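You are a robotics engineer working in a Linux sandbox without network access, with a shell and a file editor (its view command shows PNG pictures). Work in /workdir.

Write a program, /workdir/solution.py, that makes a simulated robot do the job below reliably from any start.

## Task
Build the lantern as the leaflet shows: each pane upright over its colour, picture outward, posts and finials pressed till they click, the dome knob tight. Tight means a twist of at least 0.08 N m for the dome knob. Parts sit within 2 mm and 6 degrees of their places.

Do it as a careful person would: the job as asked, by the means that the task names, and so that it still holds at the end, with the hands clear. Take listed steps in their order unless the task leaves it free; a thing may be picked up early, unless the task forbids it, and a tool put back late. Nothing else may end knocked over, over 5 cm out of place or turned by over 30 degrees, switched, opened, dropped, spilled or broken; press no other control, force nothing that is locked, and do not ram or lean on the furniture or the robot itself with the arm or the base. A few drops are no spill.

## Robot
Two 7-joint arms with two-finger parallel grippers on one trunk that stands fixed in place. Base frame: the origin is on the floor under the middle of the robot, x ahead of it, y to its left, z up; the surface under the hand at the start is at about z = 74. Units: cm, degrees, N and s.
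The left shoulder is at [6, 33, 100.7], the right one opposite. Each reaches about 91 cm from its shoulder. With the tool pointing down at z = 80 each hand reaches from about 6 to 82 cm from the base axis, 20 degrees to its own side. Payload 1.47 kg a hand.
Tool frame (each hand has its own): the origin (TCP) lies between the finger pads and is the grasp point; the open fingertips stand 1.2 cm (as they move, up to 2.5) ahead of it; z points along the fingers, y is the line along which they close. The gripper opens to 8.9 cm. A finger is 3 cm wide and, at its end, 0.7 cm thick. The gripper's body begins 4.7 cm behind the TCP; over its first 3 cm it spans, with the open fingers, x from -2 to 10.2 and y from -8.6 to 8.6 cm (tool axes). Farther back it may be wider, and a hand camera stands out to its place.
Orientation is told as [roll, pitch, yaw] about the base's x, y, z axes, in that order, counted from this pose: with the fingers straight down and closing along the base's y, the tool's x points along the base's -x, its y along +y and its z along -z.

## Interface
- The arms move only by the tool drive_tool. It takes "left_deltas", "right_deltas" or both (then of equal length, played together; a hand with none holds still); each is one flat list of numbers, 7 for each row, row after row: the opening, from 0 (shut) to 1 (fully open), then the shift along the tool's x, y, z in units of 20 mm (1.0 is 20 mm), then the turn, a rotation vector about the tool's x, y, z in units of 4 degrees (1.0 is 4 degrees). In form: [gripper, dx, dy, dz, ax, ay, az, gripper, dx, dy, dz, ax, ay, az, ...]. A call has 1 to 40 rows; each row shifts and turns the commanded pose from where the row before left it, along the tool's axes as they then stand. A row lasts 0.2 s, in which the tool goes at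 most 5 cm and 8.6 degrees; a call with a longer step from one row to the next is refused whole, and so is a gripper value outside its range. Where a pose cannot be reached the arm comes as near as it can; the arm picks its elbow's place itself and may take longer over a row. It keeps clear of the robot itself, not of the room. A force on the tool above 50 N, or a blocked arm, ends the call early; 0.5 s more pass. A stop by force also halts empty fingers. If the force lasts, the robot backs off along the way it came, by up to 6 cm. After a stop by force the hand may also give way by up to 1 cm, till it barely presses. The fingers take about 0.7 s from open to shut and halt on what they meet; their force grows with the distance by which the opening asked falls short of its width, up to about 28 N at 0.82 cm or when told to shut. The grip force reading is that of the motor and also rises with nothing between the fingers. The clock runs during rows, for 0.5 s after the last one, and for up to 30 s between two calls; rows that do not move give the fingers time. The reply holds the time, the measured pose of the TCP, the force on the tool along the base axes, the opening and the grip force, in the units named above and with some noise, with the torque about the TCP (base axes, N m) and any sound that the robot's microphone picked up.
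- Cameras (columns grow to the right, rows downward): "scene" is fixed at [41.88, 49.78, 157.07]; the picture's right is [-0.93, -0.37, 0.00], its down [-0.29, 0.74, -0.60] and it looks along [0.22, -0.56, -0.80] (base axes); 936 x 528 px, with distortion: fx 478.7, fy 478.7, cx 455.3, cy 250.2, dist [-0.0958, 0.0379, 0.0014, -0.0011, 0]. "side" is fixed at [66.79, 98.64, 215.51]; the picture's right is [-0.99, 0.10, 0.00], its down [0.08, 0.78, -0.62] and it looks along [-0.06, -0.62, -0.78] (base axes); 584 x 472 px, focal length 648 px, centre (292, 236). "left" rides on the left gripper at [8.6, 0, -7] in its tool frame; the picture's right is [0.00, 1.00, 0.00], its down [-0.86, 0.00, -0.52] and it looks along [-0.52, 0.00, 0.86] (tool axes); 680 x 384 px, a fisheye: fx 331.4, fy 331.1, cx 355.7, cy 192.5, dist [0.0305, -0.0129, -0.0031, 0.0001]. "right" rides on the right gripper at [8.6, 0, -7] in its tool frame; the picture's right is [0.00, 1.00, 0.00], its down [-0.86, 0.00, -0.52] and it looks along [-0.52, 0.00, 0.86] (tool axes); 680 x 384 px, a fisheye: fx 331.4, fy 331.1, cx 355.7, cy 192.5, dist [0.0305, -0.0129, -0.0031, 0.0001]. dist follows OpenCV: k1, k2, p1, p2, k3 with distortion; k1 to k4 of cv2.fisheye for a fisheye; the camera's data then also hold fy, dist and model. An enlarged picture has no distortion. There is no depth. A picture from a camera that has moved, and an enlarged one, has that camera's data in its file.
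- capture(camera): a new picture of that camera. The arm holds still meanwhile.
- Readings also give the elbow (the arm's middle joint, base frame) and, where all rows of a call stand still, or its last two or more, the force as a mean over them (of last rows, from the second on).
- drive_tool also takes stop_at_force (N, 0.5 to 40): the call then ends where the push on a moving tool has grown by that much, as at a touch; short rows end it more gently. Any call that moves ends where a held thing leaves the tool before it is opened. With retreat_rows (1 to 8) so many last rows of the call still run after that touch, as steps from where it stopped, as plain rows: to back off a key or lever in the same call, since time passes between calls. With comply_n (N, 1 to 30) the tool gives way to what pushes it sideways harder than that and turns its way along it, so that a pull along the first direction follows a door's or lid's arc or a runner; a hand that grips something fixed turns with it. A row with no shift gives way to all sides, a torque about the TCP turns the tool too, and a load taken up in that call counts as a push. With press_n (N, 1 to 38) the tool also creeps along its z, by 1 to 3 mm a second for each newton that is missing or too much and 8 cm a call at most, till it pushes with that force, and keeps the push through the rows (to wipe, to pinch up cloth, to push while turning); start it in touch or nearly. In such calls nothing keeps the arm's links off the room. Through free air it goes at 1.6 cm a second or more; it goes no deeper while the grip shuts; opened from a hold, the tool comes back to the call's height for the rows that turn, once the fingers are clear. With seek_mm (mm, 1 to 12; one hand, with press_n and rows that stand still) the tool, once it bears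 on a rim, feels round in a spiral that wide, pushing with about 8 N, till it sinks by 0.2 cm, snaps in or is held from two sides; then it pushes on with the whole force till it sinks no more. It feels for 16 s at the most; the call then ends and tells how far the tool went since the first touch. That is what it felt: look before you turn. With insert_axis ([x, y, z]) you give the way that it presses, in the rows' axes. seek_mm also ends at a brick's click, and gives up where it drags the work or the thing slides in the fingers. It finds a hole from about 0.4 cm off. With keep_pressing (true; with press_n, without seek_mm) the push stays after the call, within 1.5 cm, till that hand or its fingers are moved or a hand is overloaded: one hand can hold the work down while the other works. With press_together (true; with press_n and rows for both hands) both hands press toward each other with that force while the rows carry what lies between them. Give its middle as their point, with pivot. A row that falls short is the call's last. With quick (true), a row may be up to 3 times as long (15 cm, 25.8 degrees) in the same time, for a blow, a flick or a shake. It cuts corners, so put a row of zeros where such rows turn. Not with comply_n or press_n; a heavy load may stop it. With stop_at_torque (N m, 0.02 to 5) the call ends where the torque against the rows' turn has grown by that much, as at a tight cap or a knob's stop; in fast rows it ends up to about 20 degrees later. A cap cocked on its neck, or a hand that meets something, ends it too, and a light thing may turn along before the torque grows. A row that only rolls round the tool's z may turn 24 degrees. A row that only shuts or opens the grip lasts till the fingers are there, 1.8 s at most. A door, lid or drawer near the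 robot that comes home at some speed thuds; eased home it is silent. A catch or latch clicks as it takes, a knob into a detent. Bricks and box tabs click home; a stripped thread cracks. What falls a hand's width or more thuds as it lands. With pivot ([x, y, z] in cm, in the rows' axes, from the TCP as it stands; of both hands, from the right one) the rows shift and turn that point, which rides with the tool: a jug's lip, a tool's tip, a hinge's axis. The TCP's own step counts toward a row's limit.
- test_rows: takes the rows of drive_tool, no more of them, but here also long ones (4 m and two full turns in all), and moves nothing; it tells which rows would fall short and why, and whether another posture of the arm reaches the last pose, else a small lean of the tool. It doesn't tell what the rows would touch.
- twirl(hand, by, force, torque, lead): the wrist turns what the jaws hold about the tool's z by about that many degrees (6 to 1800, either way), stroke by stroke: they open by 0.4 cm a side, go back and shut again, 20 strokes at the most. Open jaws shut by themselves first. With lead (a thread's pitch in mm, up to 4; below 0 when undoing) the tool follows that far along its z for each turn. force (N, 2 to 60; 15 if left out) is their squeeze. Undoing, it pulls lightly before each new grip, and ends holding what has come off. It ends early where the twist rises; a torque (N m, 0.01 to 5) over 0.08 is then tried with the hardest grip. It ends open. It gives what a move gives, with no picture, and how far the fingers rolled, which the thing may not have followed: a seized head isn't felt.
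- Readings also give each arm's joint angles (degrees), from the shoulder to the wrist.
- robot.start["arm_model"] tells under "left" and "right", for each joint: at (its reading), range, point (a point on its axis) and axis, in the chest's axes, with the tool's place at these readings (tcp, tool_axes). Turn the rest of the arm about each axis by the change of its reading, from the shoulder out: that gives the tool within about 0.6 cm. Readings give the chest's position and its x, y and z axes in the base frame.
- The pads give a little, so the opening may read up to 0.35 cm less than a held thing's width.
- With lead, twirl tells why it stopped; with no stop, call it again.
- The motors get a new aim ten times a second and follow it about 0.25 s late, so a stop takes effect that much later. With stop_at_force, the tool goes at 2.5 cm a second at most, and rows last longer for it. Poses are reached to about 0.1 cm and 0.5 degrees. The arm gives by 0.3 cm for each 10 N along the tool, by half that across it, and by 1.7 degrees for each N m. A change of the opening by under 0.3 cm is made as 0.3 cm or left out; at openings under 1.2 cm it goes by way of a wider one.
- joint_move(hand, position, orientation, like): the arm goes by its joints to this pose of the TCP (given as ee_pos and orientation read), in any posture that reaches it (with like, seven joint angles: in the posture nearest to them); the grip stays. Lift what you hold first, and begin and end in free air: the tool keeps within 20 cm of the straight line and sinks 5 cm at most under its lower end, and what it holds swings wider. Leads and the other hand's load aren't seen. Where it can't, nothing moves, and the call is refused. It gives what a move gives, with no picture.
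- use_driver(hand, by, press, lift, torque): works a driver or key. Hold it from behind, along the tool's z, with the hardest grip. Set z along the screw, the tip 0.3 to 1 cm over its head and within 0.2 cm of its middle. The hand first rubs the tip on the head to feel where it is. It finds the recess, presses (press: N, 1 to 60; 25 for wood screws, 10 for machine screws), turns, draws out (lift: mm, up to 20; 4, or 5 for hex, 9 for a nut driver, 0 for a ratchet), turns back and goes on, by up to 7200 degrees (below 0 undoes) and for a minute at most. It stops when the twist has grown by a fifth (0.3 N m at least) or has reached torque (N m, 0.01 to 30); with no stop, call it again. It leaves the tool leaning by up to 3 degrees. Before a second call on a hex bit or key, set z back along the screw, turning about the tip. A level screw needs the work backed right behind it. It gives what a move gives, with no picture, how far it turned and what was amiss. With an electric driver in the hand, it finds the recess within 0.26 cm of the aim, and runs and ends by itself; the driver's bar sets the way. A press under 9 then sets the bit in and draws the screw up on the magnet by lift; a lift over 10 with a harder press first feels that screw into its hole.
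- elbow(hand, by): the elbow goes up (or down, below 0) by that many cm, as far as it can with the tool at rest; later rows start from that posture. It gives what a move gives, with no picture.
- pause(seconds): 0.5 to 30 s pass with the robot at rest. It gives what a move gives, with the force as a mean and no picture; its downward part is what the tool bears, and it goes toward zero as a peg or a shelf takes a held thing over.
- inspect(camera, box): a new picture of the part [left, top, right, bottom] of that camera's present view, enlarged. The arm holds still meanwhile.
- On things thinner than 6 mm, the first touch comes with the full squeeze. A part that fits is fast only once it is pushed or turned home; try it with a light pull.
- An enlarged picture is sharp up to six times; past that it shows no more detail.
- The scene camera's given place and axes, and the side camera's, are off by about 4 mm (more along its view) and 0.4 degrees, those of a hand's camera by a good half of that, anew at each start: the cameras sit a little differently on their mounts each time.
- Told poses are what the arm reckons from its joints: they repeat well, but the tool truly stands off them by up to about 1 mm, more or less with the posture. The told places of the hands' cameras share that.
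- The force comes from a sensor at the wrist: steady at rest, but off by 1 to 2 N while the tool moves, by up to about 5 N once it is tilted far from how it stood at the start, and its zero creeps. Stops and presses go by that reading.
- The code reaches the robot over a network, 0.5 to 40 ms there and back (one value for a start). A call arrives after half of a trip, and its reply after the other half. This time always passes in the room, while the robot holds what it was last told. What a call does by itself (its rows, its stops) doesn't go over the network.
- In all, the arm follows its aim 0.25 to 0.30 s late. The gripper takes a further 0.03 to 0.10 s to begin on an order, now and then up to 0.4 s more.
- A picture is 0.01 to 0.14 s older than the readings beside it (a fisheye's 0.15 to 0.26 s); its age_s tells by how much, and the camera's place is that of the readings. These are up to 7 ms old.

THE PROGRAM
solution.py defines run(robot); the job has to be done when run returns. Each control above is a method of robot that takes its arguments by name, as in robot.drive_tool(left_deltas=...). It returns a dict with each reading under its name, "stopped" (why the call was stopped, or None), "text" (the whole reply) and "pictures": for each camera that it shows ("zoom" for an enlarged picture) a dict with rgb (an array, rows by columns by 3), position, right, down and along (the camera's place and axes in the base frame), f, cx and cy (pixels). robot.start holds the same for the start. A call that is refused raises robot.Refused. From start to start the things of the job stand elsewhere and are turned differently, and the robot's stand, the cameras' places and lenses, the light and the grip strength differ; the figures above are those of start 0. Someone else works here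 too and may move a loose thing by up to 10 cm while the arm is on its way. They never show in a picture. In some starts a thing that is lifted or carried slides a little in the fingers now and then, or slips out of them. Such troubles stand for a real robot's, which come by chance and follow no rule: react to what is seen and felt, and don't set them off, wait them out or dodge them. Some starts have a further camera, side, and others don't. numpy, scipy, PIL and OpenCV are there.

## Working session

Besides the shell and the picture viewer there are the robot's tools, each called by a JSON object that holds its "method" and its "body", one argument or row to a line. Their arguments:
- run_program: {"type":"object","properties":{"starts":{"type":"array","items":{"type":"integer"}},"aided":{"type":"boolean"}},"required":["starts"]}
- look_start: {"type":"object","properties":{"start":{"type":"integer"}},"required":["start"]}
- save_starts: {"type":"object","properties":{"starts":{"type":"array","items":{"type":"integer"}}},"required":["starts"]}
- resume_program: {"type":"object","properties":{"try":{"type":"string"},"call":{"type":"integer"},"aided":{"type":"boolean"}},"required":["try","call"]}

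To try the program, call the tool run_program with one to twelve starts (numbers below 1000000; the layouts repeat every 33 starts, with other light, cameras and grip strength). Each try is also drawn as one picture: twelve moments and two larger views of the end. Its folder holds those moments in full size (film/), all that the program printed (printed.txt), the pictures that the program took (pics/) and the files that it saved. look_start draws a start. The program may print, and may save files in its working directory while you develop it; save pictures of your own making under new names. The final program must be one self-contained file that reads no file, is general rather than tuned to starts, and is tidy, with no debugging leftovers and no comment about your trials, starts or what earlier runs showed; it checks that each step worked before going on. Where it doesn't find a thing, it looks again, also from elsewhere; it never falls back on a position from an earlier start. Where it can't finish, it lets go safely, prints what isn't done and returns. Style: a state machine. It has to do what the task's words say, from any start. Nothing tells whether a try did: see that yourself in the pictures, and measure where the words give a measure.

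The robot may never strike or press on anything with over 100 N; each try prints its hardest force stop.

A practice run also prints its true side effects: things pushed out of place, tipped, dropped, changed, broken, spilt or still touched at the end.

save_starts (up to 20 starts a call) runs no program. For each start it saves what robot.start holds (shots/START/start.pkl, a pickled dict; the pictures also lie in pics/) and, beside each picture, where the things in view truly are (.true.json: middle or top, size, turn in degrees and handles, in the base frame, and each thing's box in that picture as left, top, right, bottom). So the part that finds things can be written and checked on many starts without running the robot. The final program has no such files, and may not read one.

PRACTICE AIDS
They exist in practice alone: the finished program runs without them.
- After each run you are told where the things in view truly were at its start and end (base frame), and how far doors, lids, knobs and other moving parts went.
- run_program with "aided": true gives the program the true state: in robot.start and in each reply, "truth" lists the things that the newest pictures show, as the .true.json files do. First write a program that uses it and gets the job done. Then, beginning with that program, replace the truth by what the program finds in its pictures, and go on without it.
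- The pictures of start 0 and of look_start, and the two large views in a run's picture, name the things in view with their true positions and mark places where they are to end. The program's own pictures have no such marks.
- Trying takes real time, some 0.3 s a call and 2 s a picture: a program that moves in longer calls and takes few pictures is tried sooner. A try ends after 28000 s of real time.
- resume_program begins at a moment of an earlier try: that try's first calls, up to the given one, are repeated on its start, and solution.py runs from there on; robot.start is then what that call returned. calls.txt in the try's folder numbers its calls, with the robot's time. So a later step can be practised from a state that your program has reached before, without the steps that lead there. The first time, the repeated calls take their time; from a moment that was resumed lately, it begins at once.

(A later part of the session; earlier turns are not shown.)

```bash
cd /workdir; cat dev/src/00_head.py dev/src/10_arm.py
```

```text
"""Builds the festival lantern as its leaflet shows.

The job is a state machine (see Builder.run): survey the table, set the tea light, press in the
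posts, slide in the panes, put on the roof, press on the finials, screw on the knob, check, park.
Every part is found by fitting a model of it to pictures of the hand cameras, is looked at again
just before it is gripped, is measured in the fingers before it is joined, and is checked after.
Units are cm, degrees and N. A pose is a 4 x 4 matrix in the robot's base frame.
"""
import collections
import contextlib
import functools
import itertools
from dataclasses import dataclass, replace
from enum import Enum, auto

import cv2
import numpy as np
from scipy.spatial.transform import Rotation

X, Y, Z = np.eye(3)
NO_BOXES = np.zeros((0, 4, 4))


class Trouble(Exception):
    """A step did not go as planned; the state machine looks again and retries."""


# ---------------------------------------------------------------------------------------------
# Geometry
# ---------------------------------------------------------------------------------------------

def unit(v):
    v = np.asarray(v, float)
    return v / (np.linalg.norm(v, axis=-1, keepdims=True) + 1e-12)


def norm(v):
    return float(np.linalg.norm(v))


def spin(vector):
    """Rotation matrix of a rotation vector in degrees."""
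    return cv2.Rodrigues(np.radians(np.asarray(vector, float)))[0]


def spin_of(matrix):
    """Rotation vector, in degrees, of a rotation matrix."""
    return Rotation.from_matrix(matrix).as_rotvec(degrees=True)


def angle(a, b):
    return float(np.degrees(np.arctan2(norm(np.cross(a, b)), np.dot(a, b))))


def arc(a, b):
    """Rotation vector of the shortest turn from direction a to direction b."""
    return unit(np.cross(a, b)) * angle(a, b)


def heading(v):
    return float(np.degrees(np.arctan2(v[1], v[0])))


def level(degrees):
    """The horizontal unit vector with this heading."""
    return np.array([np.cos(np.radians(degrees)), np.sin(np.radians(degrees)), 0.0])


def wrap(degrees, period=360.0):
    return (degrees + period / 2) % period - period / 2


def frame(rotation=np.eye(3), position=(0, 0, 0)):
    pose = np.eye(4)
    pose[:3, :3], pose[:3, 3] = rotation, position
    return pose


def axes(y, z):
    """Rotation with this z axis and with its y axis as near y as can be."""
    z = unit(z)
    x = unit(np.cross(y, z))
    return np.column_stack([x, np.cross(z, x), z])


def rigid(pose):
    """The pose without the rounding errors that would otherwise build up in it."""
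    return frame(axes(pose[:3, 1], pose[:3, 2]), pose[:3, 3])


def inv(pose):
    return frame(pose[:3, :3].T, -pose[:3, :3].T @ pose[:3, 3])


def apply(pose, points):
    return np.asarray(points, float) @ pose[:3, :3].T + pose[:3, 3]


def moved(pose, shift):
    return frame(pose[:3, :3], pose[:3, 3] + shift)


def backed(pose, distance):
    """The pose drawn back along its own z axis."""
    return moved(pose, -distance * pose[:3, 2])


def nudged(pose, change):
    """The pose shifted by change[:3] and turned by change[3:], both in its own axes."""
    return pose @ frame(spin(change[3:]), change[:3])


def flat(v):
    return np.array([v[0], v[1], 0.0])


def gap(a, b):
    """Horizontal distance between two poses."""
    return norm(a[:2, 3] - b[:2, 3])


def ramp(value, off, on):
    return np.clip((value - off) / (on - off), 0, 1)


def box(low, high):
    """A box is the matrix that takes the cube from -1 to 1 onto it; a pose times a box is a box."""
    low, high = np.array(low, float), np.array(high, float)
    return frame(np.diag(np.abs(high - low) / 2), (low + high) / 2)


def column(half_x, half_y, bottom, top):
    return box((-half_x, -half_y, bottom), (half_x, half_y, top))


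def grown(boxes, margin):
    sizes = np.linalg.norm(boxes[:, :3, :3], axis=1, keepdims=True)
    boxes = boxes.copy()
    boxes[:, :3, :3] *= np.maximum(sizes + margin, 0.01) / sizes
    return boxes


def swept(poses, boxes):
    """The boxes at each of the poses."""
    return (np.array(poses)[:, None] @ boxes).reshape(-1, 4, 4)


def heights(boxes):
    """The heights of the lowest and the highest corner of the boxes."""
    middles, halves = boxes[:, 2, 3], np.abs(boxes[:, 2, :3]).sum(1)
    return float((middles - halves).min()), float((middles + halves).max())


def clearance(first, second):
    """The least gap between two sets of boxes, by their separating axes, up to 3 cm."""
    a, b = first[:, :3], second[:, :3]
    between = a[:, None, :, 3] - b[None, :, :, 3]
    spans = np.abs(a[:, None, :, :3]).sum(-1) + np.abs(b[None, :, :, :3]).sum(-1)
    i, j = np.nonzero((np.abs(between) < spans + 3.0).all(-1))
    a, b = a[i, :, :3].swapaxes(1, 2), b[j, :, :3].swapaxes(1, 2)
    crossed = np.cross(a[:, :, None], b[:, None]).reshape(-1, 9, 3)
    directions = unit(np.concatenate([a, b, crossed + 1e-6 * a[:, :1]], 1))
    extents = np.abs(directions @ np.concatenate([a, b], 1).swapaxes(1, 2)).sum(-1)
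    gaps = np.abs(directions @ between[i, j][..., None])[..., 0] - extents
    return float(gaps.max(-1).min(initial=3.0))


def hidden(eye, points, boxes, inside=True):
    """Which of the points lie behind one of the boxes, or inside one."""
    into = np.linalg.inv(boxes)
    start = (into[:, :3, :3] @ eye + into[:, :3, 3])[:, None]
    way = (points - eye) @ into[:, :3, :3].swapaxes(1, 2) + 1e-9
    one, other = (-1 - start) / way, (1 - start) / way
    enter, leave = np.minimum(one, other).max(-1), np.maximum(one, other).min(-1)
    return ((enter < leave) & (enter > 0) & ((enter if inside else leave) < 1)).any(0)


# ---------------------------------------------------------------------------------------------
# The arms
# ---------------------------------------------------------------------------------------------

TOOL_DOWN = np.diag([-1.0, 1.0, -1.0])
FULL_OPENING = 8.9
GIVE = 0.01  # cm that a feeling hand moves aside for each N that pushes it sideways
LENS = frame(np.column_stack([Y, [-0.8558, 0, -0.5173], [-0.5173, 0, 0.8558]]), (8.57, 0, -7.1))


def aimed(turn, lean=0.0):
    """A rotation of the tool, pointing down. Below 0 it leans to the side of its camera."""
    return spin(Z * turn) @ spin(Y * lean) @ TOOL_DOWN


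def fingertip(opening):
    """How far ahead of the TCP the fingertips stand."""
    return float(np.sqrt(5.5 ** 2 - (opening / 2 - 0.9) ** 2) - 3.0)


def gripper(opening):
    """The gripper as boxes in the tool frame. The first SEEN_BOXES show in its camera's pictures."""
    tip, half = fingertip(opening), opening / 2
    finger = [(1.5, 0.0, 0.7, -3.9, 0.0), (0.75, 0.7, 1.35, -3.9, -0.8),
              (1.3, 0.2, 2.6, -5.8, -3.7), (1.3, 2.0, 5.2, -10.5, -5.3)]
    boxes = [box((-x, side * (half + inner), tip + back), (x, side * (half + outer), tip + front))
             for x, inner, outer, back, front in finger for side in (-1, 1)]
    boxes += [column(2.6, 5.2, -8.0, -4.7), column(3.75, 5.2, -19.0, -8.0),
              column(5.0, 5.0, -30.0, -19.0), box((-5.5, -1.6, -12.2), (-3.2, 1.6, -7.8)),
              box((7.3, -2.2, -10.2), (11.1, 2.2, -6.2)), box((3.7, -1.0, -13.0), (8.0, 1.0, -9.0))]
    return np.array(boxes)


SEEN_BOXES = 9


class Chain:
    """Kinematics of one arm, from the model that the robot gives."""

    def __init__(self, model, chest):
        self.at = np.array(model["at"])
        self.range = np.array(model["range"])
        self.points = apply(chest, model["point"])
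        self.axes = unit(np.array(model["axis"]) @ chest[:3, :3].T)
        tool = np.array(model["tool_axes"]).T
        self.tool = chest @ frame(axes(tool[:, 1], tool[:, 2]), model["tcp"])
        shoulder, elbow, wrist = self.points[[0, 3, 5]]
        self.shoulder = shoulder
        self.roll_sense = np.sign(self.axes[6] @ self.tool[:3, 2])
        self.length = norm(elbow - shoulder) + norm(wrist - elbow)
        local = apply(inv(self.tool), wrist)
        self.wrist_back, self.wrist_aside = -local[2], norm(local[:2])

    def forward(self, joints):
        """The tool's pose, and a point and the direction of every joint's axis."""
        pose, points, directions = np.eye(4), [], []
        for point, axis, change in zip(self.points, self.axes, joints - self.at):
            points.append(apply(pose, point))
            directions.append(pose[:3, :3] @ axis)
            rotation = spin(axis * change)
            pose = pose @ frame(rotation, point - rotation @ point)
        return pose @ self.tool, np.array(points), np.array(directions)

    def solve(self, goal, joints):
        """The joint angles next to the given ones that reach the goal, or None."""
        for _ in range(25):
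            pose, points, directions = self.forward(joints)
            error = np.r_[(goal[:3, 3] - pose[:3, 3]) / 25,
                          np.radians(spin_of(goal[:3, :3] @ pose[:3, :3].T))]
            if norm(error) < 0.004:
                return joints
            jacobian = np.vstack([np.cross(directions, pose[:3, 3] - points).T / 25, directions.T])
            step = jacobian.T @ np.linalg.solve(jacobian @ jacobian.T + 0.002 * np.eye(6), error)
            joints = joints + np.degrees(step) / max(1.0, np.abs(step).max() / 0.3)
        return None

    def follow(self, poses, joints):
        """The joint angles at the end of these poses, as far as they can be foreseen, or None."""
        for pose in poses[::-4][::-1]:
            joints = self.solve(pose, joints)
            if joints is None:
                break
        return joints

    def within_reach(self, pose):
        """The pose, drawn toward the shoulder if the arm is too short for it."""
        inward = unit(flat(self.shoulder - pose[:3, 3]))
        for _ in range(8):
            pose = moved(pose, inward * max(0.0, 1.5 - self.slack(pose)))
        return pose

    def slack(self, pose):
        """How many cm the arm has to spare in length with the tool at this pose."""
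        back = pose[:3, 3] - self.wrist_back * pose[:3, 2] - self.shoulder
        along = back @ pose[:3, 2]
        across = norm(back - along * pose[:3, 2]) - self.wrist_aside
        return self.length - float(np.hypot(along, across))

    def effort(self, *poses):
        """How awkward these poses are: with the arm stretched or folded, or the wrist near the
        end of its roll or bent back."""
        slack, *_, folded = sorted(self.slack(pose) for pose in poses * 2)
        if slack < 1.5 or folded > 43:
            return np.inf
        elbow = apply(inv(poses[0]), self.shoulder * (1, 1.35, 1.2)) + Z * self.wrist_back
        return (ramp(slack, 6, 1.5) - 0.02 * slack + 5 * ramp(folded, 31, 43)
                + 1.5 * ramp(abs(heading(elbow)), 45, 0) + 8 * ramp(angle(elbow, -Z), 95, 160))


def blend(start, goal, extra_roll=0.0, shift=4.0, turn=7.5):
    """Poses from start to goal in even steps: a straight line, the shortest tilt, and a roll."""
    tilt = arc(start[:3, 2], goal[:3, 2])
    roll = spin_of((spin(tilt) @ start[:3, :3]).T @ goal[:3, :3])[2] + extra_roll
    way = goal[:3, 3] - start[:3, 3]
    count = max(1, int(np.ceil(max(norm(way) / shift, np.hypot(norm(tilt), roll) / turn) - 1e-6)))
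    return [frame(spin(tilt * k) @ start[:3, :3] @ spin(Z * roll * k), start[:3, 3] + way * k)
            for k in np.arange(1, count + 1) / count]


def thinned(poses, count):
    """At most so many of the poses, evenly spread and with the last."""
    return poses[::-1 - len(poses) // count][::-1]


def leeway(pose):
    """The pose, after a roll to each side that an arm at the end of its range cannot make."""
    return [nudged(pose, (0, 0, 0, 0, 0, roll)) for roll in (-6, 6, 0)]


class Link:
    """The calls to the robot, with the newest readings and a count of the clicks heard."""

    def __init__(self, robot):
        self.robot = robot
        self.readings = dict(robot.start)
        self.clicks = 0

    def call(self, name, **arguments):
        try:
            reply = getattr(self.robot, name)(**arguments)
        except self.robot.Refused as refusal:
            raise Trouble(f"{name} was refused: {refusal}") from None
        if "t" in reply:
            self.readings = reply
        self.clicks += any(sound in str(reply.get("heard")) for sound in ("snap", "click"))
        return reply


class Hand:
    """One arm with its gripper and camera, and the part that it holds."""

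    def __init__(self, link, name):
        self.link, self.name = link, name
        self.side = 1 if name == "left" else -1
        start = link.readings
        chest = frame(np.array(start["chest axes"]).T, start["chest position"])
        self.chain = Chain(link.robot.start["arm_model"][name], chest)
        self.camera = link.call("capture", camera=name)["pictures"][name]
        self.mount, self.gain = np.eye(4), np.ones(3)
        self.opening = self.width
        self.part, self.hold, self.held_width = None, None, 0.0
        self.zero = np.zeros(3)
        self.parked = False

    def reading(self, key):
        return self.link.readings[f"{self.name}_{key}"]

    @property
    def pose(self):
        turn = Rotation.from_euler("xyz", self.reading("orientation"), degrees=True).as_matrix()
        return frame(turn @ TOOL_DOWN, self.reading("ee_pos"))

    @property
    def joints(self):
        return np.array(self.reading("joint angles"))

    @property
    def bent_back(self):
        """Whether the wrist is bent the unusual way, from which rows tend to wind the arm up."""
        return self.joints[5] < 0

    @property
    def width(self):
        return self.reading("finger_gap")

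    @property
    def body(self):
        """The boxes of the gripper, as wide as it is told to be, in the tool frame."""
        return gripper(self.width if self.part else self.opening)

    @property
    def load(self):
        """The boxes of the part that it holds, in the tool frame."""
        return self.hold @ self.part.shape.boxes if self.part else NO_BOXES

    @property
    def force(self):
        """The force on the tool since it was last tared."""
        mean = self.link.readings.get(f"{self.name}_mean force", self.reading("force"))
        return np.array(mean) - self.zero

    def tare(self):
        self.zero = self.zero + self.force

    def rows(self, poses):
        """The argument of drive_tool or test_rows that leads through these poses."""
        values = []
        for before, after in zip(poses, poses[1:]):
            step = inv(before) @ after
            values += [min(self.opening / FULL_OPENING, 1.0), *(step[:3, 3] / 2),
                       *(spin_of(step[:3, :3]) / 4)]
        return {f"{self.name}_deltas": [round(float(value), 6) for value in values]}

    def can_follow(self, poses):
        """Asks the robot whether the arm can go through these poses from where it is."""
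        with contextlib.suppress(Trouble):
            reply = self.link.call("test_rows", **self.rows([self.pose, *poses]))
            return "fall short" not in reply["text"]
        return False

    def drive(self, poses, rest=2, **options):
        """Goes through the poses and rests for some rows. Tells why it stopped early, if it did."""
        poses = [self.pose, *poses]
        poses += poses[-1:] * rest
        for first in range(0, len(poses) - 1, 40):
            reply = self.link.call("drive_tool", **self.rows(poses[first:first + 41]), **options)
            if self.part:
                self.part.pose = self.pose @ self.hold
                if self.width < self.held_width / 2:
                    part, self.part = self.part, None
                    raise Trouble(f"the {part.shape.name} slipped out of the fingers")
            if reply["stopped"]:
                return reply["stopped"]
        return None

    def swing(self, postures):
        """Goes by the joints through these postures."""
        for joints in postures:
            goal = self.chain.forward(joints)[0]
            turn = Rotation.from_matrix(goal[:3, :3] @ TOOL_DOWN).as_euler("xyz", degrees=True)
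            self.link.call("joint_move", hand=self.name, position=goal[:3, 3].tolist(),
                           orientation=turn.tolist(), like=joints.tolist())

    def shift(self, way, step=2.0, **options):
        return self.drive(blend(self.pose, moved(self.pose, way), shift=step), **options)

    def grip(self, opening):
        self.opening = opening
        self.drive([], rest=4)

    def let_go(self, opening, distance):
        """Opens the fingers and backs off along them."""
        self.part = None
        self.grip(min(opening, FULL_OPENING))
        self.drive(blend(self.pose, backed(self.pose, distance), shift=1.2), rest=4)

    def settle(self, goal, tolerance=0.04):
        """Makes a short move in free air, and corrects what error is left of it."""
        for _ in range(4):
            error = inv(goal) @ self.pose
            if norm(error[:3, 3]) < tolerance and norm(spin_of(error[:3, :3])) < 7 * tolerance:
                return
            if self.drive(blend(self.pose, goal, shift=0.5, turn=2.0), rest=3, stop_at_force=10):
                raise Trouble(f"the {self.name} hand has met something")
        if norm(goal[:3, 3] - self.pose[:3, 3]) > tolerance + 0.2:
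            raise Trouble(f"the {self.name} hand falls short of its goal")

    def feel_down(self, depth, limit, step=0.12):
        """Goes down step by step, giving way to the sides, till it is so deep, pushes with the
        limit or hears a click. Tells how much of the depth is left."""
        floor, clicks = self.pose[2, 3] - depth, self.link.clicks
        for _ in range(60):
            left, push = self.pose[2, 3] - floor, max(self.force[2], 0.0)
            if left < 0.04 or push > limit or self.link.clicks > clicks:
                break
            down = min(step, left + 0.02) + min(0.012 * push, 0.02 * (limit - push))
            guard = {"stop_at_force": limit + 2} if step > 0.25 else {}
            if self.shift(GIVE * flat(self.force) - Z * down, step=0.5, **guard) and not guard:
                break
        return self.pose[2, 3] - floor

    def ease(self):
        """Backs off upward till the tool no longer pushes."""
        for _ in range(6):
            if self.force[2] < 1.0:
                return
            self.shift(GIVE * flat(self.force) + Z * (0.04 * self.force[2] + 0.02))
```

```bash
cd /workdir; cat dev/src/30_shapes.py dev/src/60_pilot.py
```

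```text
# ---------------------------------------------------------------------------------------------
# Models of the things. Each has its origin in the middle of its underside, and z up.
# ---------------------------------------------------------------------------------------------

@dataclass
class Look:
    """The tints that a part shows to the side that it is facing or, without that, to every side.
    Probes are (tint, weight, points); a weight below 0 asks for the tint's absence."""

    probes: list
    facing: np.ndarray = None


@dataclass(eq=False)
class Shape:
    """What a kind of thing looks like and how much room it takes. A part also has a width at which
    it is gripped, and looks by which it is found wherever it has fallen."""

    name: str
    boxes: list
    edges: list = ()
    width: float = 0.0
    looks: list = ()
    profile: list = None

    def __post_init__(self):
        self.boxes = np.array(self.boxes)
        self.middle = self.boxes[0][:3, 3]


@dataclass(eq=False)
class Thing:
    """A thing in the room. A part that is built in has its seat, which is its pose on the base,
    and is fast unless it has yet to be pressed or screwed home."""

    shape: Shape
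    pose: np.ndarray = None
    seat: np.ndarray = None
    fast: bool = True

    @property
    def boxes(self):
        return self.pose @ self.shape.boxes

    @property
    def middle(self):
        return apply(self.pose, self.shape.middle)

    @property
    def corners(self):
        cube = np.array(list(itertools.product((-1, 1), repeat=3)))
        return np.concatenate([apply(one, cube) for one in self.boxes])

    @property
    def tilt(self):
        return angle(self.pose[:3, 2], Z)

    @property
    def fallen(self):
        return self.tilt > 10

    @property
    def lies(self):
        return self.tilt > 45


def edge_samples(starts, ends, one, other, centre):
    """Points along edges, each with the normals of the edge's two faces and the way inward."""
    samples = []
    for start, end, first, second in zip(*(np.reshape(a, (-1, 3)) for a in (starts, ends, one, other))):
        length = norm(end - start)
        count = 1 if length < 0.28 else max(4, int(np.sqrt(length) * 7))
        for share in (np.arange(count) + 0.75) / (count + 0.5):
            point = start + share * (end - start)
            samples.append([point, first, second, centre - point])
    return np.array(samples)


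def loft(tint, rings):
    """The edges of a body that is spanned by rings of corners, the lowest ring first."""
    rings = np.array(rings, float)
    after = np.roll(rings, -1, 1)
    sides = after - rings
    faces = unit(np.cross(sides[:-1] + sides[1:], rings[1:] - rings[:-1]))
    cap = np.broadcast_to(Z, rings[:1].shape)
    layers = np.concatenate([-cap, faces, cap])
    return tint, edge_samples([*rings, *rings[:-1]], [*after, *rings[1:]], [*layers[:-1], *faces],
                              [*layers[1:], *np.roll(faces, 1, 1)], rings.mean((0, 1)))


def rectangle(half_x, half_y, z=0.0):
    return np.array([(-half_x, -half_y, z), (half_x, -half_y, z),
                     (half_x, half_y, z), (-half_x, half_y, z)])


def circle(radius, z=0.0, sides=48):
    return np.array([radius * level(360 * k / sides) + z * Z for k in range(sides)])


def solid(tint, *rings):
    """The looks of a part that has this tint on rings, each given by its height and radius."""
    return [Look([(tint, 1, np.concatenate([circle(radius, z, 8) for z, radius in rings]))])]


def block(tint, half_x, half_y, bottom, top):
    return loft(tint, [rectangle(half_x, half_y, bottom), rectangle(half_x, half_y, top)])


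def revolved(tint, profile):
    return loft(tint, [circle(radius, z) for z, radius in profile])


def marking(tint, corners, place):
    """The outline of a patch of colour in the plane z = 0 of the place."""
    starts = apply(place, corners + 0.01 * Z)
    ends, normal = np.roll(starts, -1, 0), place[:3, 2]
    outward = 1e-3 * unit(np.cross(ends - starts, normal))
    return tint, edge_samples(starts, ends, outward + normal, outward - normal, starts.mean(0))


def turned(degrees, position=(0, 0, 0)):
    return frame(spin(Z * degrees), position)


SIDES = {"blue": 0, "green": 90, "red": 180, "yellow": 270}
QUARTERS = [turned(degrees) for degrees in SIDES.values()]
CORNER = 4.7
MAT_THICKNESS = 0.8

MAT = Shape("mat", [column(16.6, 34.1, 0.0, MAT_THICKNESS)],
            [marking("mat", rectangle(16.0, 33.5), turned(0, Z * MAT_THICKNESS))])
TABLE = Shape("table", [column(90.0, 120.0, -5.0, 0.0)])
LANTERN = Shape("lantern", [column(6.3, 6.3, 0.0, 15.5)])
LEAFLET = Shape("leaflet", [frame(spin(Y * 15)) @ box((-0.5, -23, 0), (14, 23, 32))])
POST_RACK = Shape("post rack", [column(2.4, 10.4, 0.0, 1.5)], [block("wood", 2.4, 10.4, 0.0, 1.5)])
PANE_RACK = Shape("pane rack", [column(2.6, 10.8, 0.0, 0.6), box((0.3, -10.8, 0), (1.4, 10.8, 2.2)),
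                                box((-1.4, -10.8, 0), (-0.3, 10.8, 2.2))],
                  [block("wood", 2.6, 10.8, 0.0, 0.6)])

BASE = Shape("base", [column(6.2, 6.2, 0.0, 2.0)],
             [marking(tint, rectangle(0.456, 3.5), turned(side) @ turned(0, (5.5, 0, 2.0)))
              for tint, side in SIDES.items()])

TEA_LIGHT_PROFILE = [(0.0, 1.9), (2.05, 1.9)]
TEA_LIGHT = Shape("tea light", [column(1.9, 1.9, 0.0, 2.05), column(0.5, 0.5, 2.05, 3.7)],
                  [revolved("pale", TEA_LIGHT_PROFILE)], 3.75,
                  solid("pale", (0.2, 1.7), (1.85, 1.7), (2.8, 0.2)), TEA_LIGHT_PROFILE)


def post_edges():
    """The outline of a post, without the ends of its grooves, and that of its tenon."""
    _, body = loft("gold", [rectangle(half, half, z) for z, half in ((0, 0.8), (9.85, 0.8), (10, 0.72))])
    _, tenon = block("wood", 0.55, 0.55, -0.9, 0.0)
    return [("gold", body[np.abs(body[:, 0, :2]).min(1) > 0.3]), ("wood", tenon[tenon[:, 0, 2] < -0.1])]


POST = Shape("post", [column(0.8, 0.8, 0.0, 10.0), column(0.55, 0.55, -0.9, 0.0)], post_edges(), 1.6,
             solid("gold", (0.3, 0.6), (2.5, 0.6), (7.5, 0.6), (9.7, 0.6)))


def pane_edges():
    """The outline of a pane, those of its four narrow faces, and that of its picture's field."""
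    end = frame(np.column_stack([X, -Z, Y]), (0, 4.25, 4.95))
    field = np.array([(2.97, 1.05, 0), (2.97, 6.4, 0), (2.3, 7.45, 0), (0.85, 8.3, 0), (0, 9.1, 0)])
    return [block(None, 0.15, 4.25, 0.0, 9.9),
            marking("pale", np.concatenate([field, field[-2::-1] * (-1, 1, 1)]),
                    frame(np.column_stack([Y, Z, X]), X * 0.15)),
            *(marking("pale", rectangle(0.15, half), flip @ place) for flip in FLIPS[::2]
              for half, place in ((4.25, turned(0, Z * 9.9)), (4.95, end)))]


def pane_ring(inset):
    """Points that are so far inside the outline of a pane."""
    return along_sides(np.roll(rectangle(4.25 - inset, 4.95 - inset), 1, 1) + Z * 4.95, 6)


# A pane's picture faces along x. Its border has the pane's colour, the field within is cream.
FLIPS = [frame(spin(axis * 180), Z * 4.95) @ turned(0, -Z * 4.95) for axis in (0 * X, Z, X, Y)]
PANE_BORDER = [(0.15, side * y, z) for side in (-1, 1)
               for y, z in ((3.9, 3.5), (3.9, 6.5), (2.7, 8.4), (2.2, 8.7), (3.4, 9.0))]
PANE_FIELD = [(0.15, side * y, z) for side in (-1, 1) for y, z in ((2.5, 1.5), (2.0, 1.4), (2.2, 6.6))]
PANE = Shape("pane", [column(0.15, 4.25, 0.0, 9.9)], pane_edges(), 0.3,
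             [Look([("bold", 0.7, pane_ring(0.45)), ("pale", 0.3, PANE_FIELD),
                    ("bold", -0.4, pane_ring(-0.7))], X),
              Look([("pale", 0.7, pane_ring(0.5)), ("pale", 0.3, pane_ring(2.5)),
                    ("pale", -0.7, pane_ring(-0.7))], -X)])
PANE_HUES = {"green": (-0.5, 0.85, -0.35), "blue": (-0.65, -0.1, 0.75), "red": (0.8, -0.45, -0.35),
             "yellow": (0.5, 0.3, -0.8)}

ROOF = Shape("roof", [column(6.2, 6.2, 0.8, 1.4), column(3.7, 3.7, 0.0, 0.8), column(3.0, 3.0, 1.4, 3.0),
                      column(1.7, 1.7, 3.0, 4.6), column(0.3, 0.3, 4.6, 5.6)],
             [block("red", 6.2, 6.2, 0.8, 1.4),
              *(marking("yellow", circle(0.25, sides=8), quarter @ turned(0, (4.66, y, 1.4)))
                for quarter in QUARTERS for y in (-1.82, 1.82))], 3.4,
             [Look([("red", 0.75, along_sides(rectangle(5.7, 5.7, 1.1), 6)),
                    ("red", 0.25, circle(1.3, 4.2, 8))])])

FINIAL_PROFILE = [(0.0, 0.78), (0.1, 0.85), (0.55, 0.85), (1.0, 0.85), (1.2, 0.9), (1.45, 0.84),
                  (1.7, 0.72), (1.95, 0.57), (2.22, 0.36), (2.45, 0.19), (2.68, 0.11), (2.8, 0.08)]
FINIAL = Shape("finial", [column(0.85, 0.85, 0.0, 1.9), column(0.4, 0.4, 1.9, 2.8)],
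               [revolved("gold", FINIAL_PROFILE)], 1.75,
               solid("gold", (0.15, 0.7), (1.3, 0.7), (2.3, 0.1)), FINIAL_PROFILE)

KNOB_PROFILE = [(0.0, 1.3), (0.1, 1.37), (1.5, 1.37), (1.75, 1.4), (2.05, 1.3), (2.5, 1.0),
                (2.9, 0.7), (3.25, 0.3), (3.6, 0.17), (3.8, 0.1)]
KNOB = Shape("dome knob", [column(1.37, 1.37, 0.0, 2.6), column(0.7, 0.7, 2.6, 3.8)],
             [revolved("gold", KNOB_PROFILE)], 2.8,
             solid("gold", (0.15, 1.2), (1.8, 1.2), (3.1, 0.2)), KNOB_PROFILE)


# ---------------------------------------------------------------------------------------------
# Moving through free space
# ---------------------------------------------------------------------------------------------

SAG = 2.4  # how far a part may slide down in the fingers on its way
PARKED_JOINTS = [-15, -48, 0, 133, 24, 87, 107]

# Turn and lean of the tool, and the place of its camera, for pictures of the whole table.
OVERVIEWS = {
    "right": [(0, -8, (24, -24, 116)), (180, 36, (52, -24, 118)), (180, 36, (52, -2, 118))],
    "left": [(0, -8, (24, 0, 116)), (0, -8, (20, 16, 108)), (0, -8, (24, 30, 116)),
             (180, 36, (52, 22, 118))],
}


def looking(rotation, target, distance):
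    """The pose at which the tool has this rotation and its camera looks at the target."""
    camera = rotation @ LENS[:3]
    return frame(rotation, target - distance * camera[:, 2] - camera[:, 3])


def easiest(options):
    """The options, each a cost and some values, without the impossible ones, the cheapest first."""
    ranked = sorted(options, key=lambda option: option[0])
    return [option[1:] for option in ranked if np.isfinite(option[0])]


class Pilot:
    """Takes the hands from place to place. While one works, the other is parked and looks on."""

    def __init__(self, link, bench):
        self.bench = bench
        self.hands = [Hand(link, "right"), Hand(link, "left")]

    @property
    def holder(self):
        """The hand that holds a part, if one does."""
        return next((hand for hand in self.hands if hand.part), None)

    def other(self, hand):
        return self.hands[hand is self.hands[0]]

    def in_the_way(self, hand):
        """The boxes of the other hand, unless it is or can be parked."""
        other = self.other(hand)
        return other.pose @ other.body if other.part else NO_BOXES

    def arcs(self, start, goal, body, load, things):
        """Ways across, each as its two ends and how far it bends aside. An empty hand goes over
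        everything. A load is kept low and taken round things, so that it cannot fall far."""
        bench, body = self.bench, np.concatenate([body, load])
        ceiling = bench.ceiling(things) + SAG * bool(len(load))
        low = [(bench.mat_top + SAG + rise, 0, bend) for rise in (1.2, 4, 8) if len(load)
               for bend in (0, 0.2, -0.2, 0.45, -0.45)]
        for height, inward, bend in (*low, (ceiling + 1, 0, 0), (ceiling + 1, 7, 0), (ceiling + 5, 14, 0)):
            yield [moved(pose, Z * max(0.0, height - heights(pose @ body)[0]) - X * inward)
                   for pose in (start, goal)], bend

    def routes(self, hand, start, joints, goal, body, load, things, boxes=NO_BOXES):
        """Ways up, across and down that are free of the things and the boxes, each with the
        joint angles at its end."""
        chain, obstacles = hand.chain, np.concatenate([boxes_of(things), boxes])
        for ends, bend in self.arcs(start, goal, body, load, things):
            ends = [chain.within_reach(pose) for pose in ends]
            legs = blend(start, ends[0], shift=1.0) + blend(ends[1], goal, shift=1.0)
            if clearance(swept(legs, np.concatenate([body, load])), obstacles) < 0.1:
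                continue
            up, down = blend(start, ends[0]), blend(ends[1], goal)
            arrival = chain.follow(up + blend(*ends) + down, joints)
            if arrival is None:
                continue
            for _, roll in sorted((abs(arrival[6] + roll), roll) for roll in (-360, 0, 360)):
                if abs(arrival[6] + roll) > 205:
                    break
                over = blend(*ends, roll * chain.roll_sense, shift=2.5 if len(load) else 4.0)
                aside = bend * np.cross(Z, ends[1][:3, 3] - ends[0][:3, 3])
                over = [chain.within_reach(moved(pose, aside * np.sin(np.pi * (k + 1) / len(over))))
                        for k, pose in enumerate(over)]
                sagged = swept([moved(pose, -Z * SAG) for pose in over], load)
                if clearance(np.concatenate([swept(over, body), sagged]), obstacles) > 0.8:
                    yield up + up[-1:] + over + over[-1:] + down, arrival + np.eye(7)[6] * roll

    def follow(self, hand, way):
        hand.parked = False
        if hand.drive(way, rest=4):
            raise Trouble(f"the {hand.name} hand was stopped on its way")
        hand.settle(way[-1], 0.3)

    def fly(self, hand, goal, then=()):
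        """Takes the hand to the goal, by a way from which it can go on through further poses.
        Tells whether there was such a way."""
        for way, _ in self.routes(hand, hand.pose, hand.joints, goal, hand.body, hand.load,
                                  self.bench.known(hand.part), self.in_the_way(hand)):
            if hand.can_follow([*thinned(way, 36), *then]):
                self.follow(hand, way)
                return True
        return False

    def travel(self, hand, goal, then):
        self.park(self.other(hand))
        if not self.fly(hand, goal, then):
            raise Trouble(f"the {hand.name} hand finds no way")

    def park(self, hand):
        """Takes an empty hand out of the way, to where its camera sees the lantern."""
        if hand.part or hand.parked:
            return
        base = self.bench.base.pose
        x, y = (54.0, 0.0) if base is None else base[:2, 3]
        eye = np.array([max(x - 26, 28), y + 40 * hand.side, 116])
        goal = frame(axes(Z, (x, y, 85) - eye), eye) @ inv(LENS)
        hand.opening = FULL_OPENING
        if not self.fly(hand, goal) or np.abs(hand.joints - PARKED_JOINTS).max() > 70:
            self.unwind(hand)
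            if not self.fly(hand, goal):
                raise Trouble(f"the {hand.name} hand finds no way aside")
        hand.parked = True

    def unwind(self, hand):
        """Takes the hand up till the arm has room to swing back to its usual posture, and does so."""
        obstacles = np.concatenate([boxes_of(self.bench.known()), self.in_the_way(hand)])
        for _ in range(8):
            postures = np.linspace(hand.joints, PARKED_JOINTS, 25)
            boxes = swept([hand.chain.forward(joints)[0] for joints in postures], hand.body)
            if heights(boxes)[0] > self.bench.mat_top + 12 and clearance(boxes, obstacles) > 2.9:
                return hand.swing(postures[6::6])
            hand.drive(blend(hand.pose, hand.chain.within_reach(moved(hand.pose, 5 * Z))))
        raise Trouble(f"the {hand.name} arm has no room to unwind")

    def rise(self, hand):
        """Takes the hand straight up till it is clear of everything."""
        hand.ease()
        obstacles = boxes_of([self.bench.table, *self.bench.known(hand.part)])
        for _ in range(8):
            if clearance(hand.pose @ np.concatenate([hand.body, hand.load]), obstacles) > 1.5:
                return
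            hand.drive(blend(hand.pose, hand.chain.within_reach(moved(hand.pose, 2 * Z)), shift=1.0))

    def overview(self, hand, shift):
        """Pictures of the table on the hand's side, from places that are so far off the usual."""
        self.park(self.other(hand))
        hand.opening = 0.0
        return [snap(hand) for turn, lean, eye in OVERVIEWS[hand.name]
                if self.fly(hand, looking(aimed(turn, lean), eye + shift, 0))]

    def both_views(self, hand, points):
        """Enlarged pictures of the points by this hand's camera and by the other one's."""
        views = [zoom(one, points) for one in (hand, self.other(hand))]
        for view, one in zip(views, (self.other(hand), hand)):
            view.fingers = np.concatenate([view.fingers, one.pose @ one.body])
        return views

    def circle_round(self, hand, thing):
        """Enlarged pictures of a thing, with the tool turned four ways."""
        poses = [looking(spin(Y * -lean) @ aimed(turn), thing.middle, 27) for turn, lean
                 in ((180, 30), (90 * hand.side, 15), (0, 0), (-90 * hand.side, 15))]
        return [zoom(hand, thing.corners, 0.8) for pose in poses
                if self.fly(hand, hand.chain.within_reach(pose))]

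    def close_views(self, thing, margin):
        """Enlarged pictures of a thing and so many cm around it, each from another direction."""
        hand = min(self.hands, key=lambda hand: norm(hand.chain.shoulder - thing.middle)
                   + 12 * hand.parked)
        self.park(self.other(hand))
        hand.opening = FULL_OPENING
        obstacles, blockers = boxes_of(self.bench.known()), self.bench.blockers(thing)
        options = []
        for turn, lean, distance in itertools.product(range(0, 360, 30), (0, -20, 20), (24, 30)):
            pose = looking(aimed(turn, lean), thing.middle, distance)
            eye = apply(pose, LENS[:3, 3])
            cost = (hand.chain.effort(pose) + 0.1 * distance + 0.02 * abs(lean)
                    + 0.003 * norm(spin_of(pose[:3, :3].T @ hand.pose[:3, :3]))
                    + 8 * hidden(eye, (thing.corners + thing.middle) / 2, blockers).mean())
            options.append((cost, pose, eye - thing.middle))
        directions = []
        for pose, direction in easiest(options):
            if (all(angle(direction, other) > 38 for other in directions)
                    and clearance(pose @ hand.body, obstacles) > 1.5 and self.fly(hand, pose)):
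                directions.append(direction)
                yield zoom(hand, thing.corners, margin)
```

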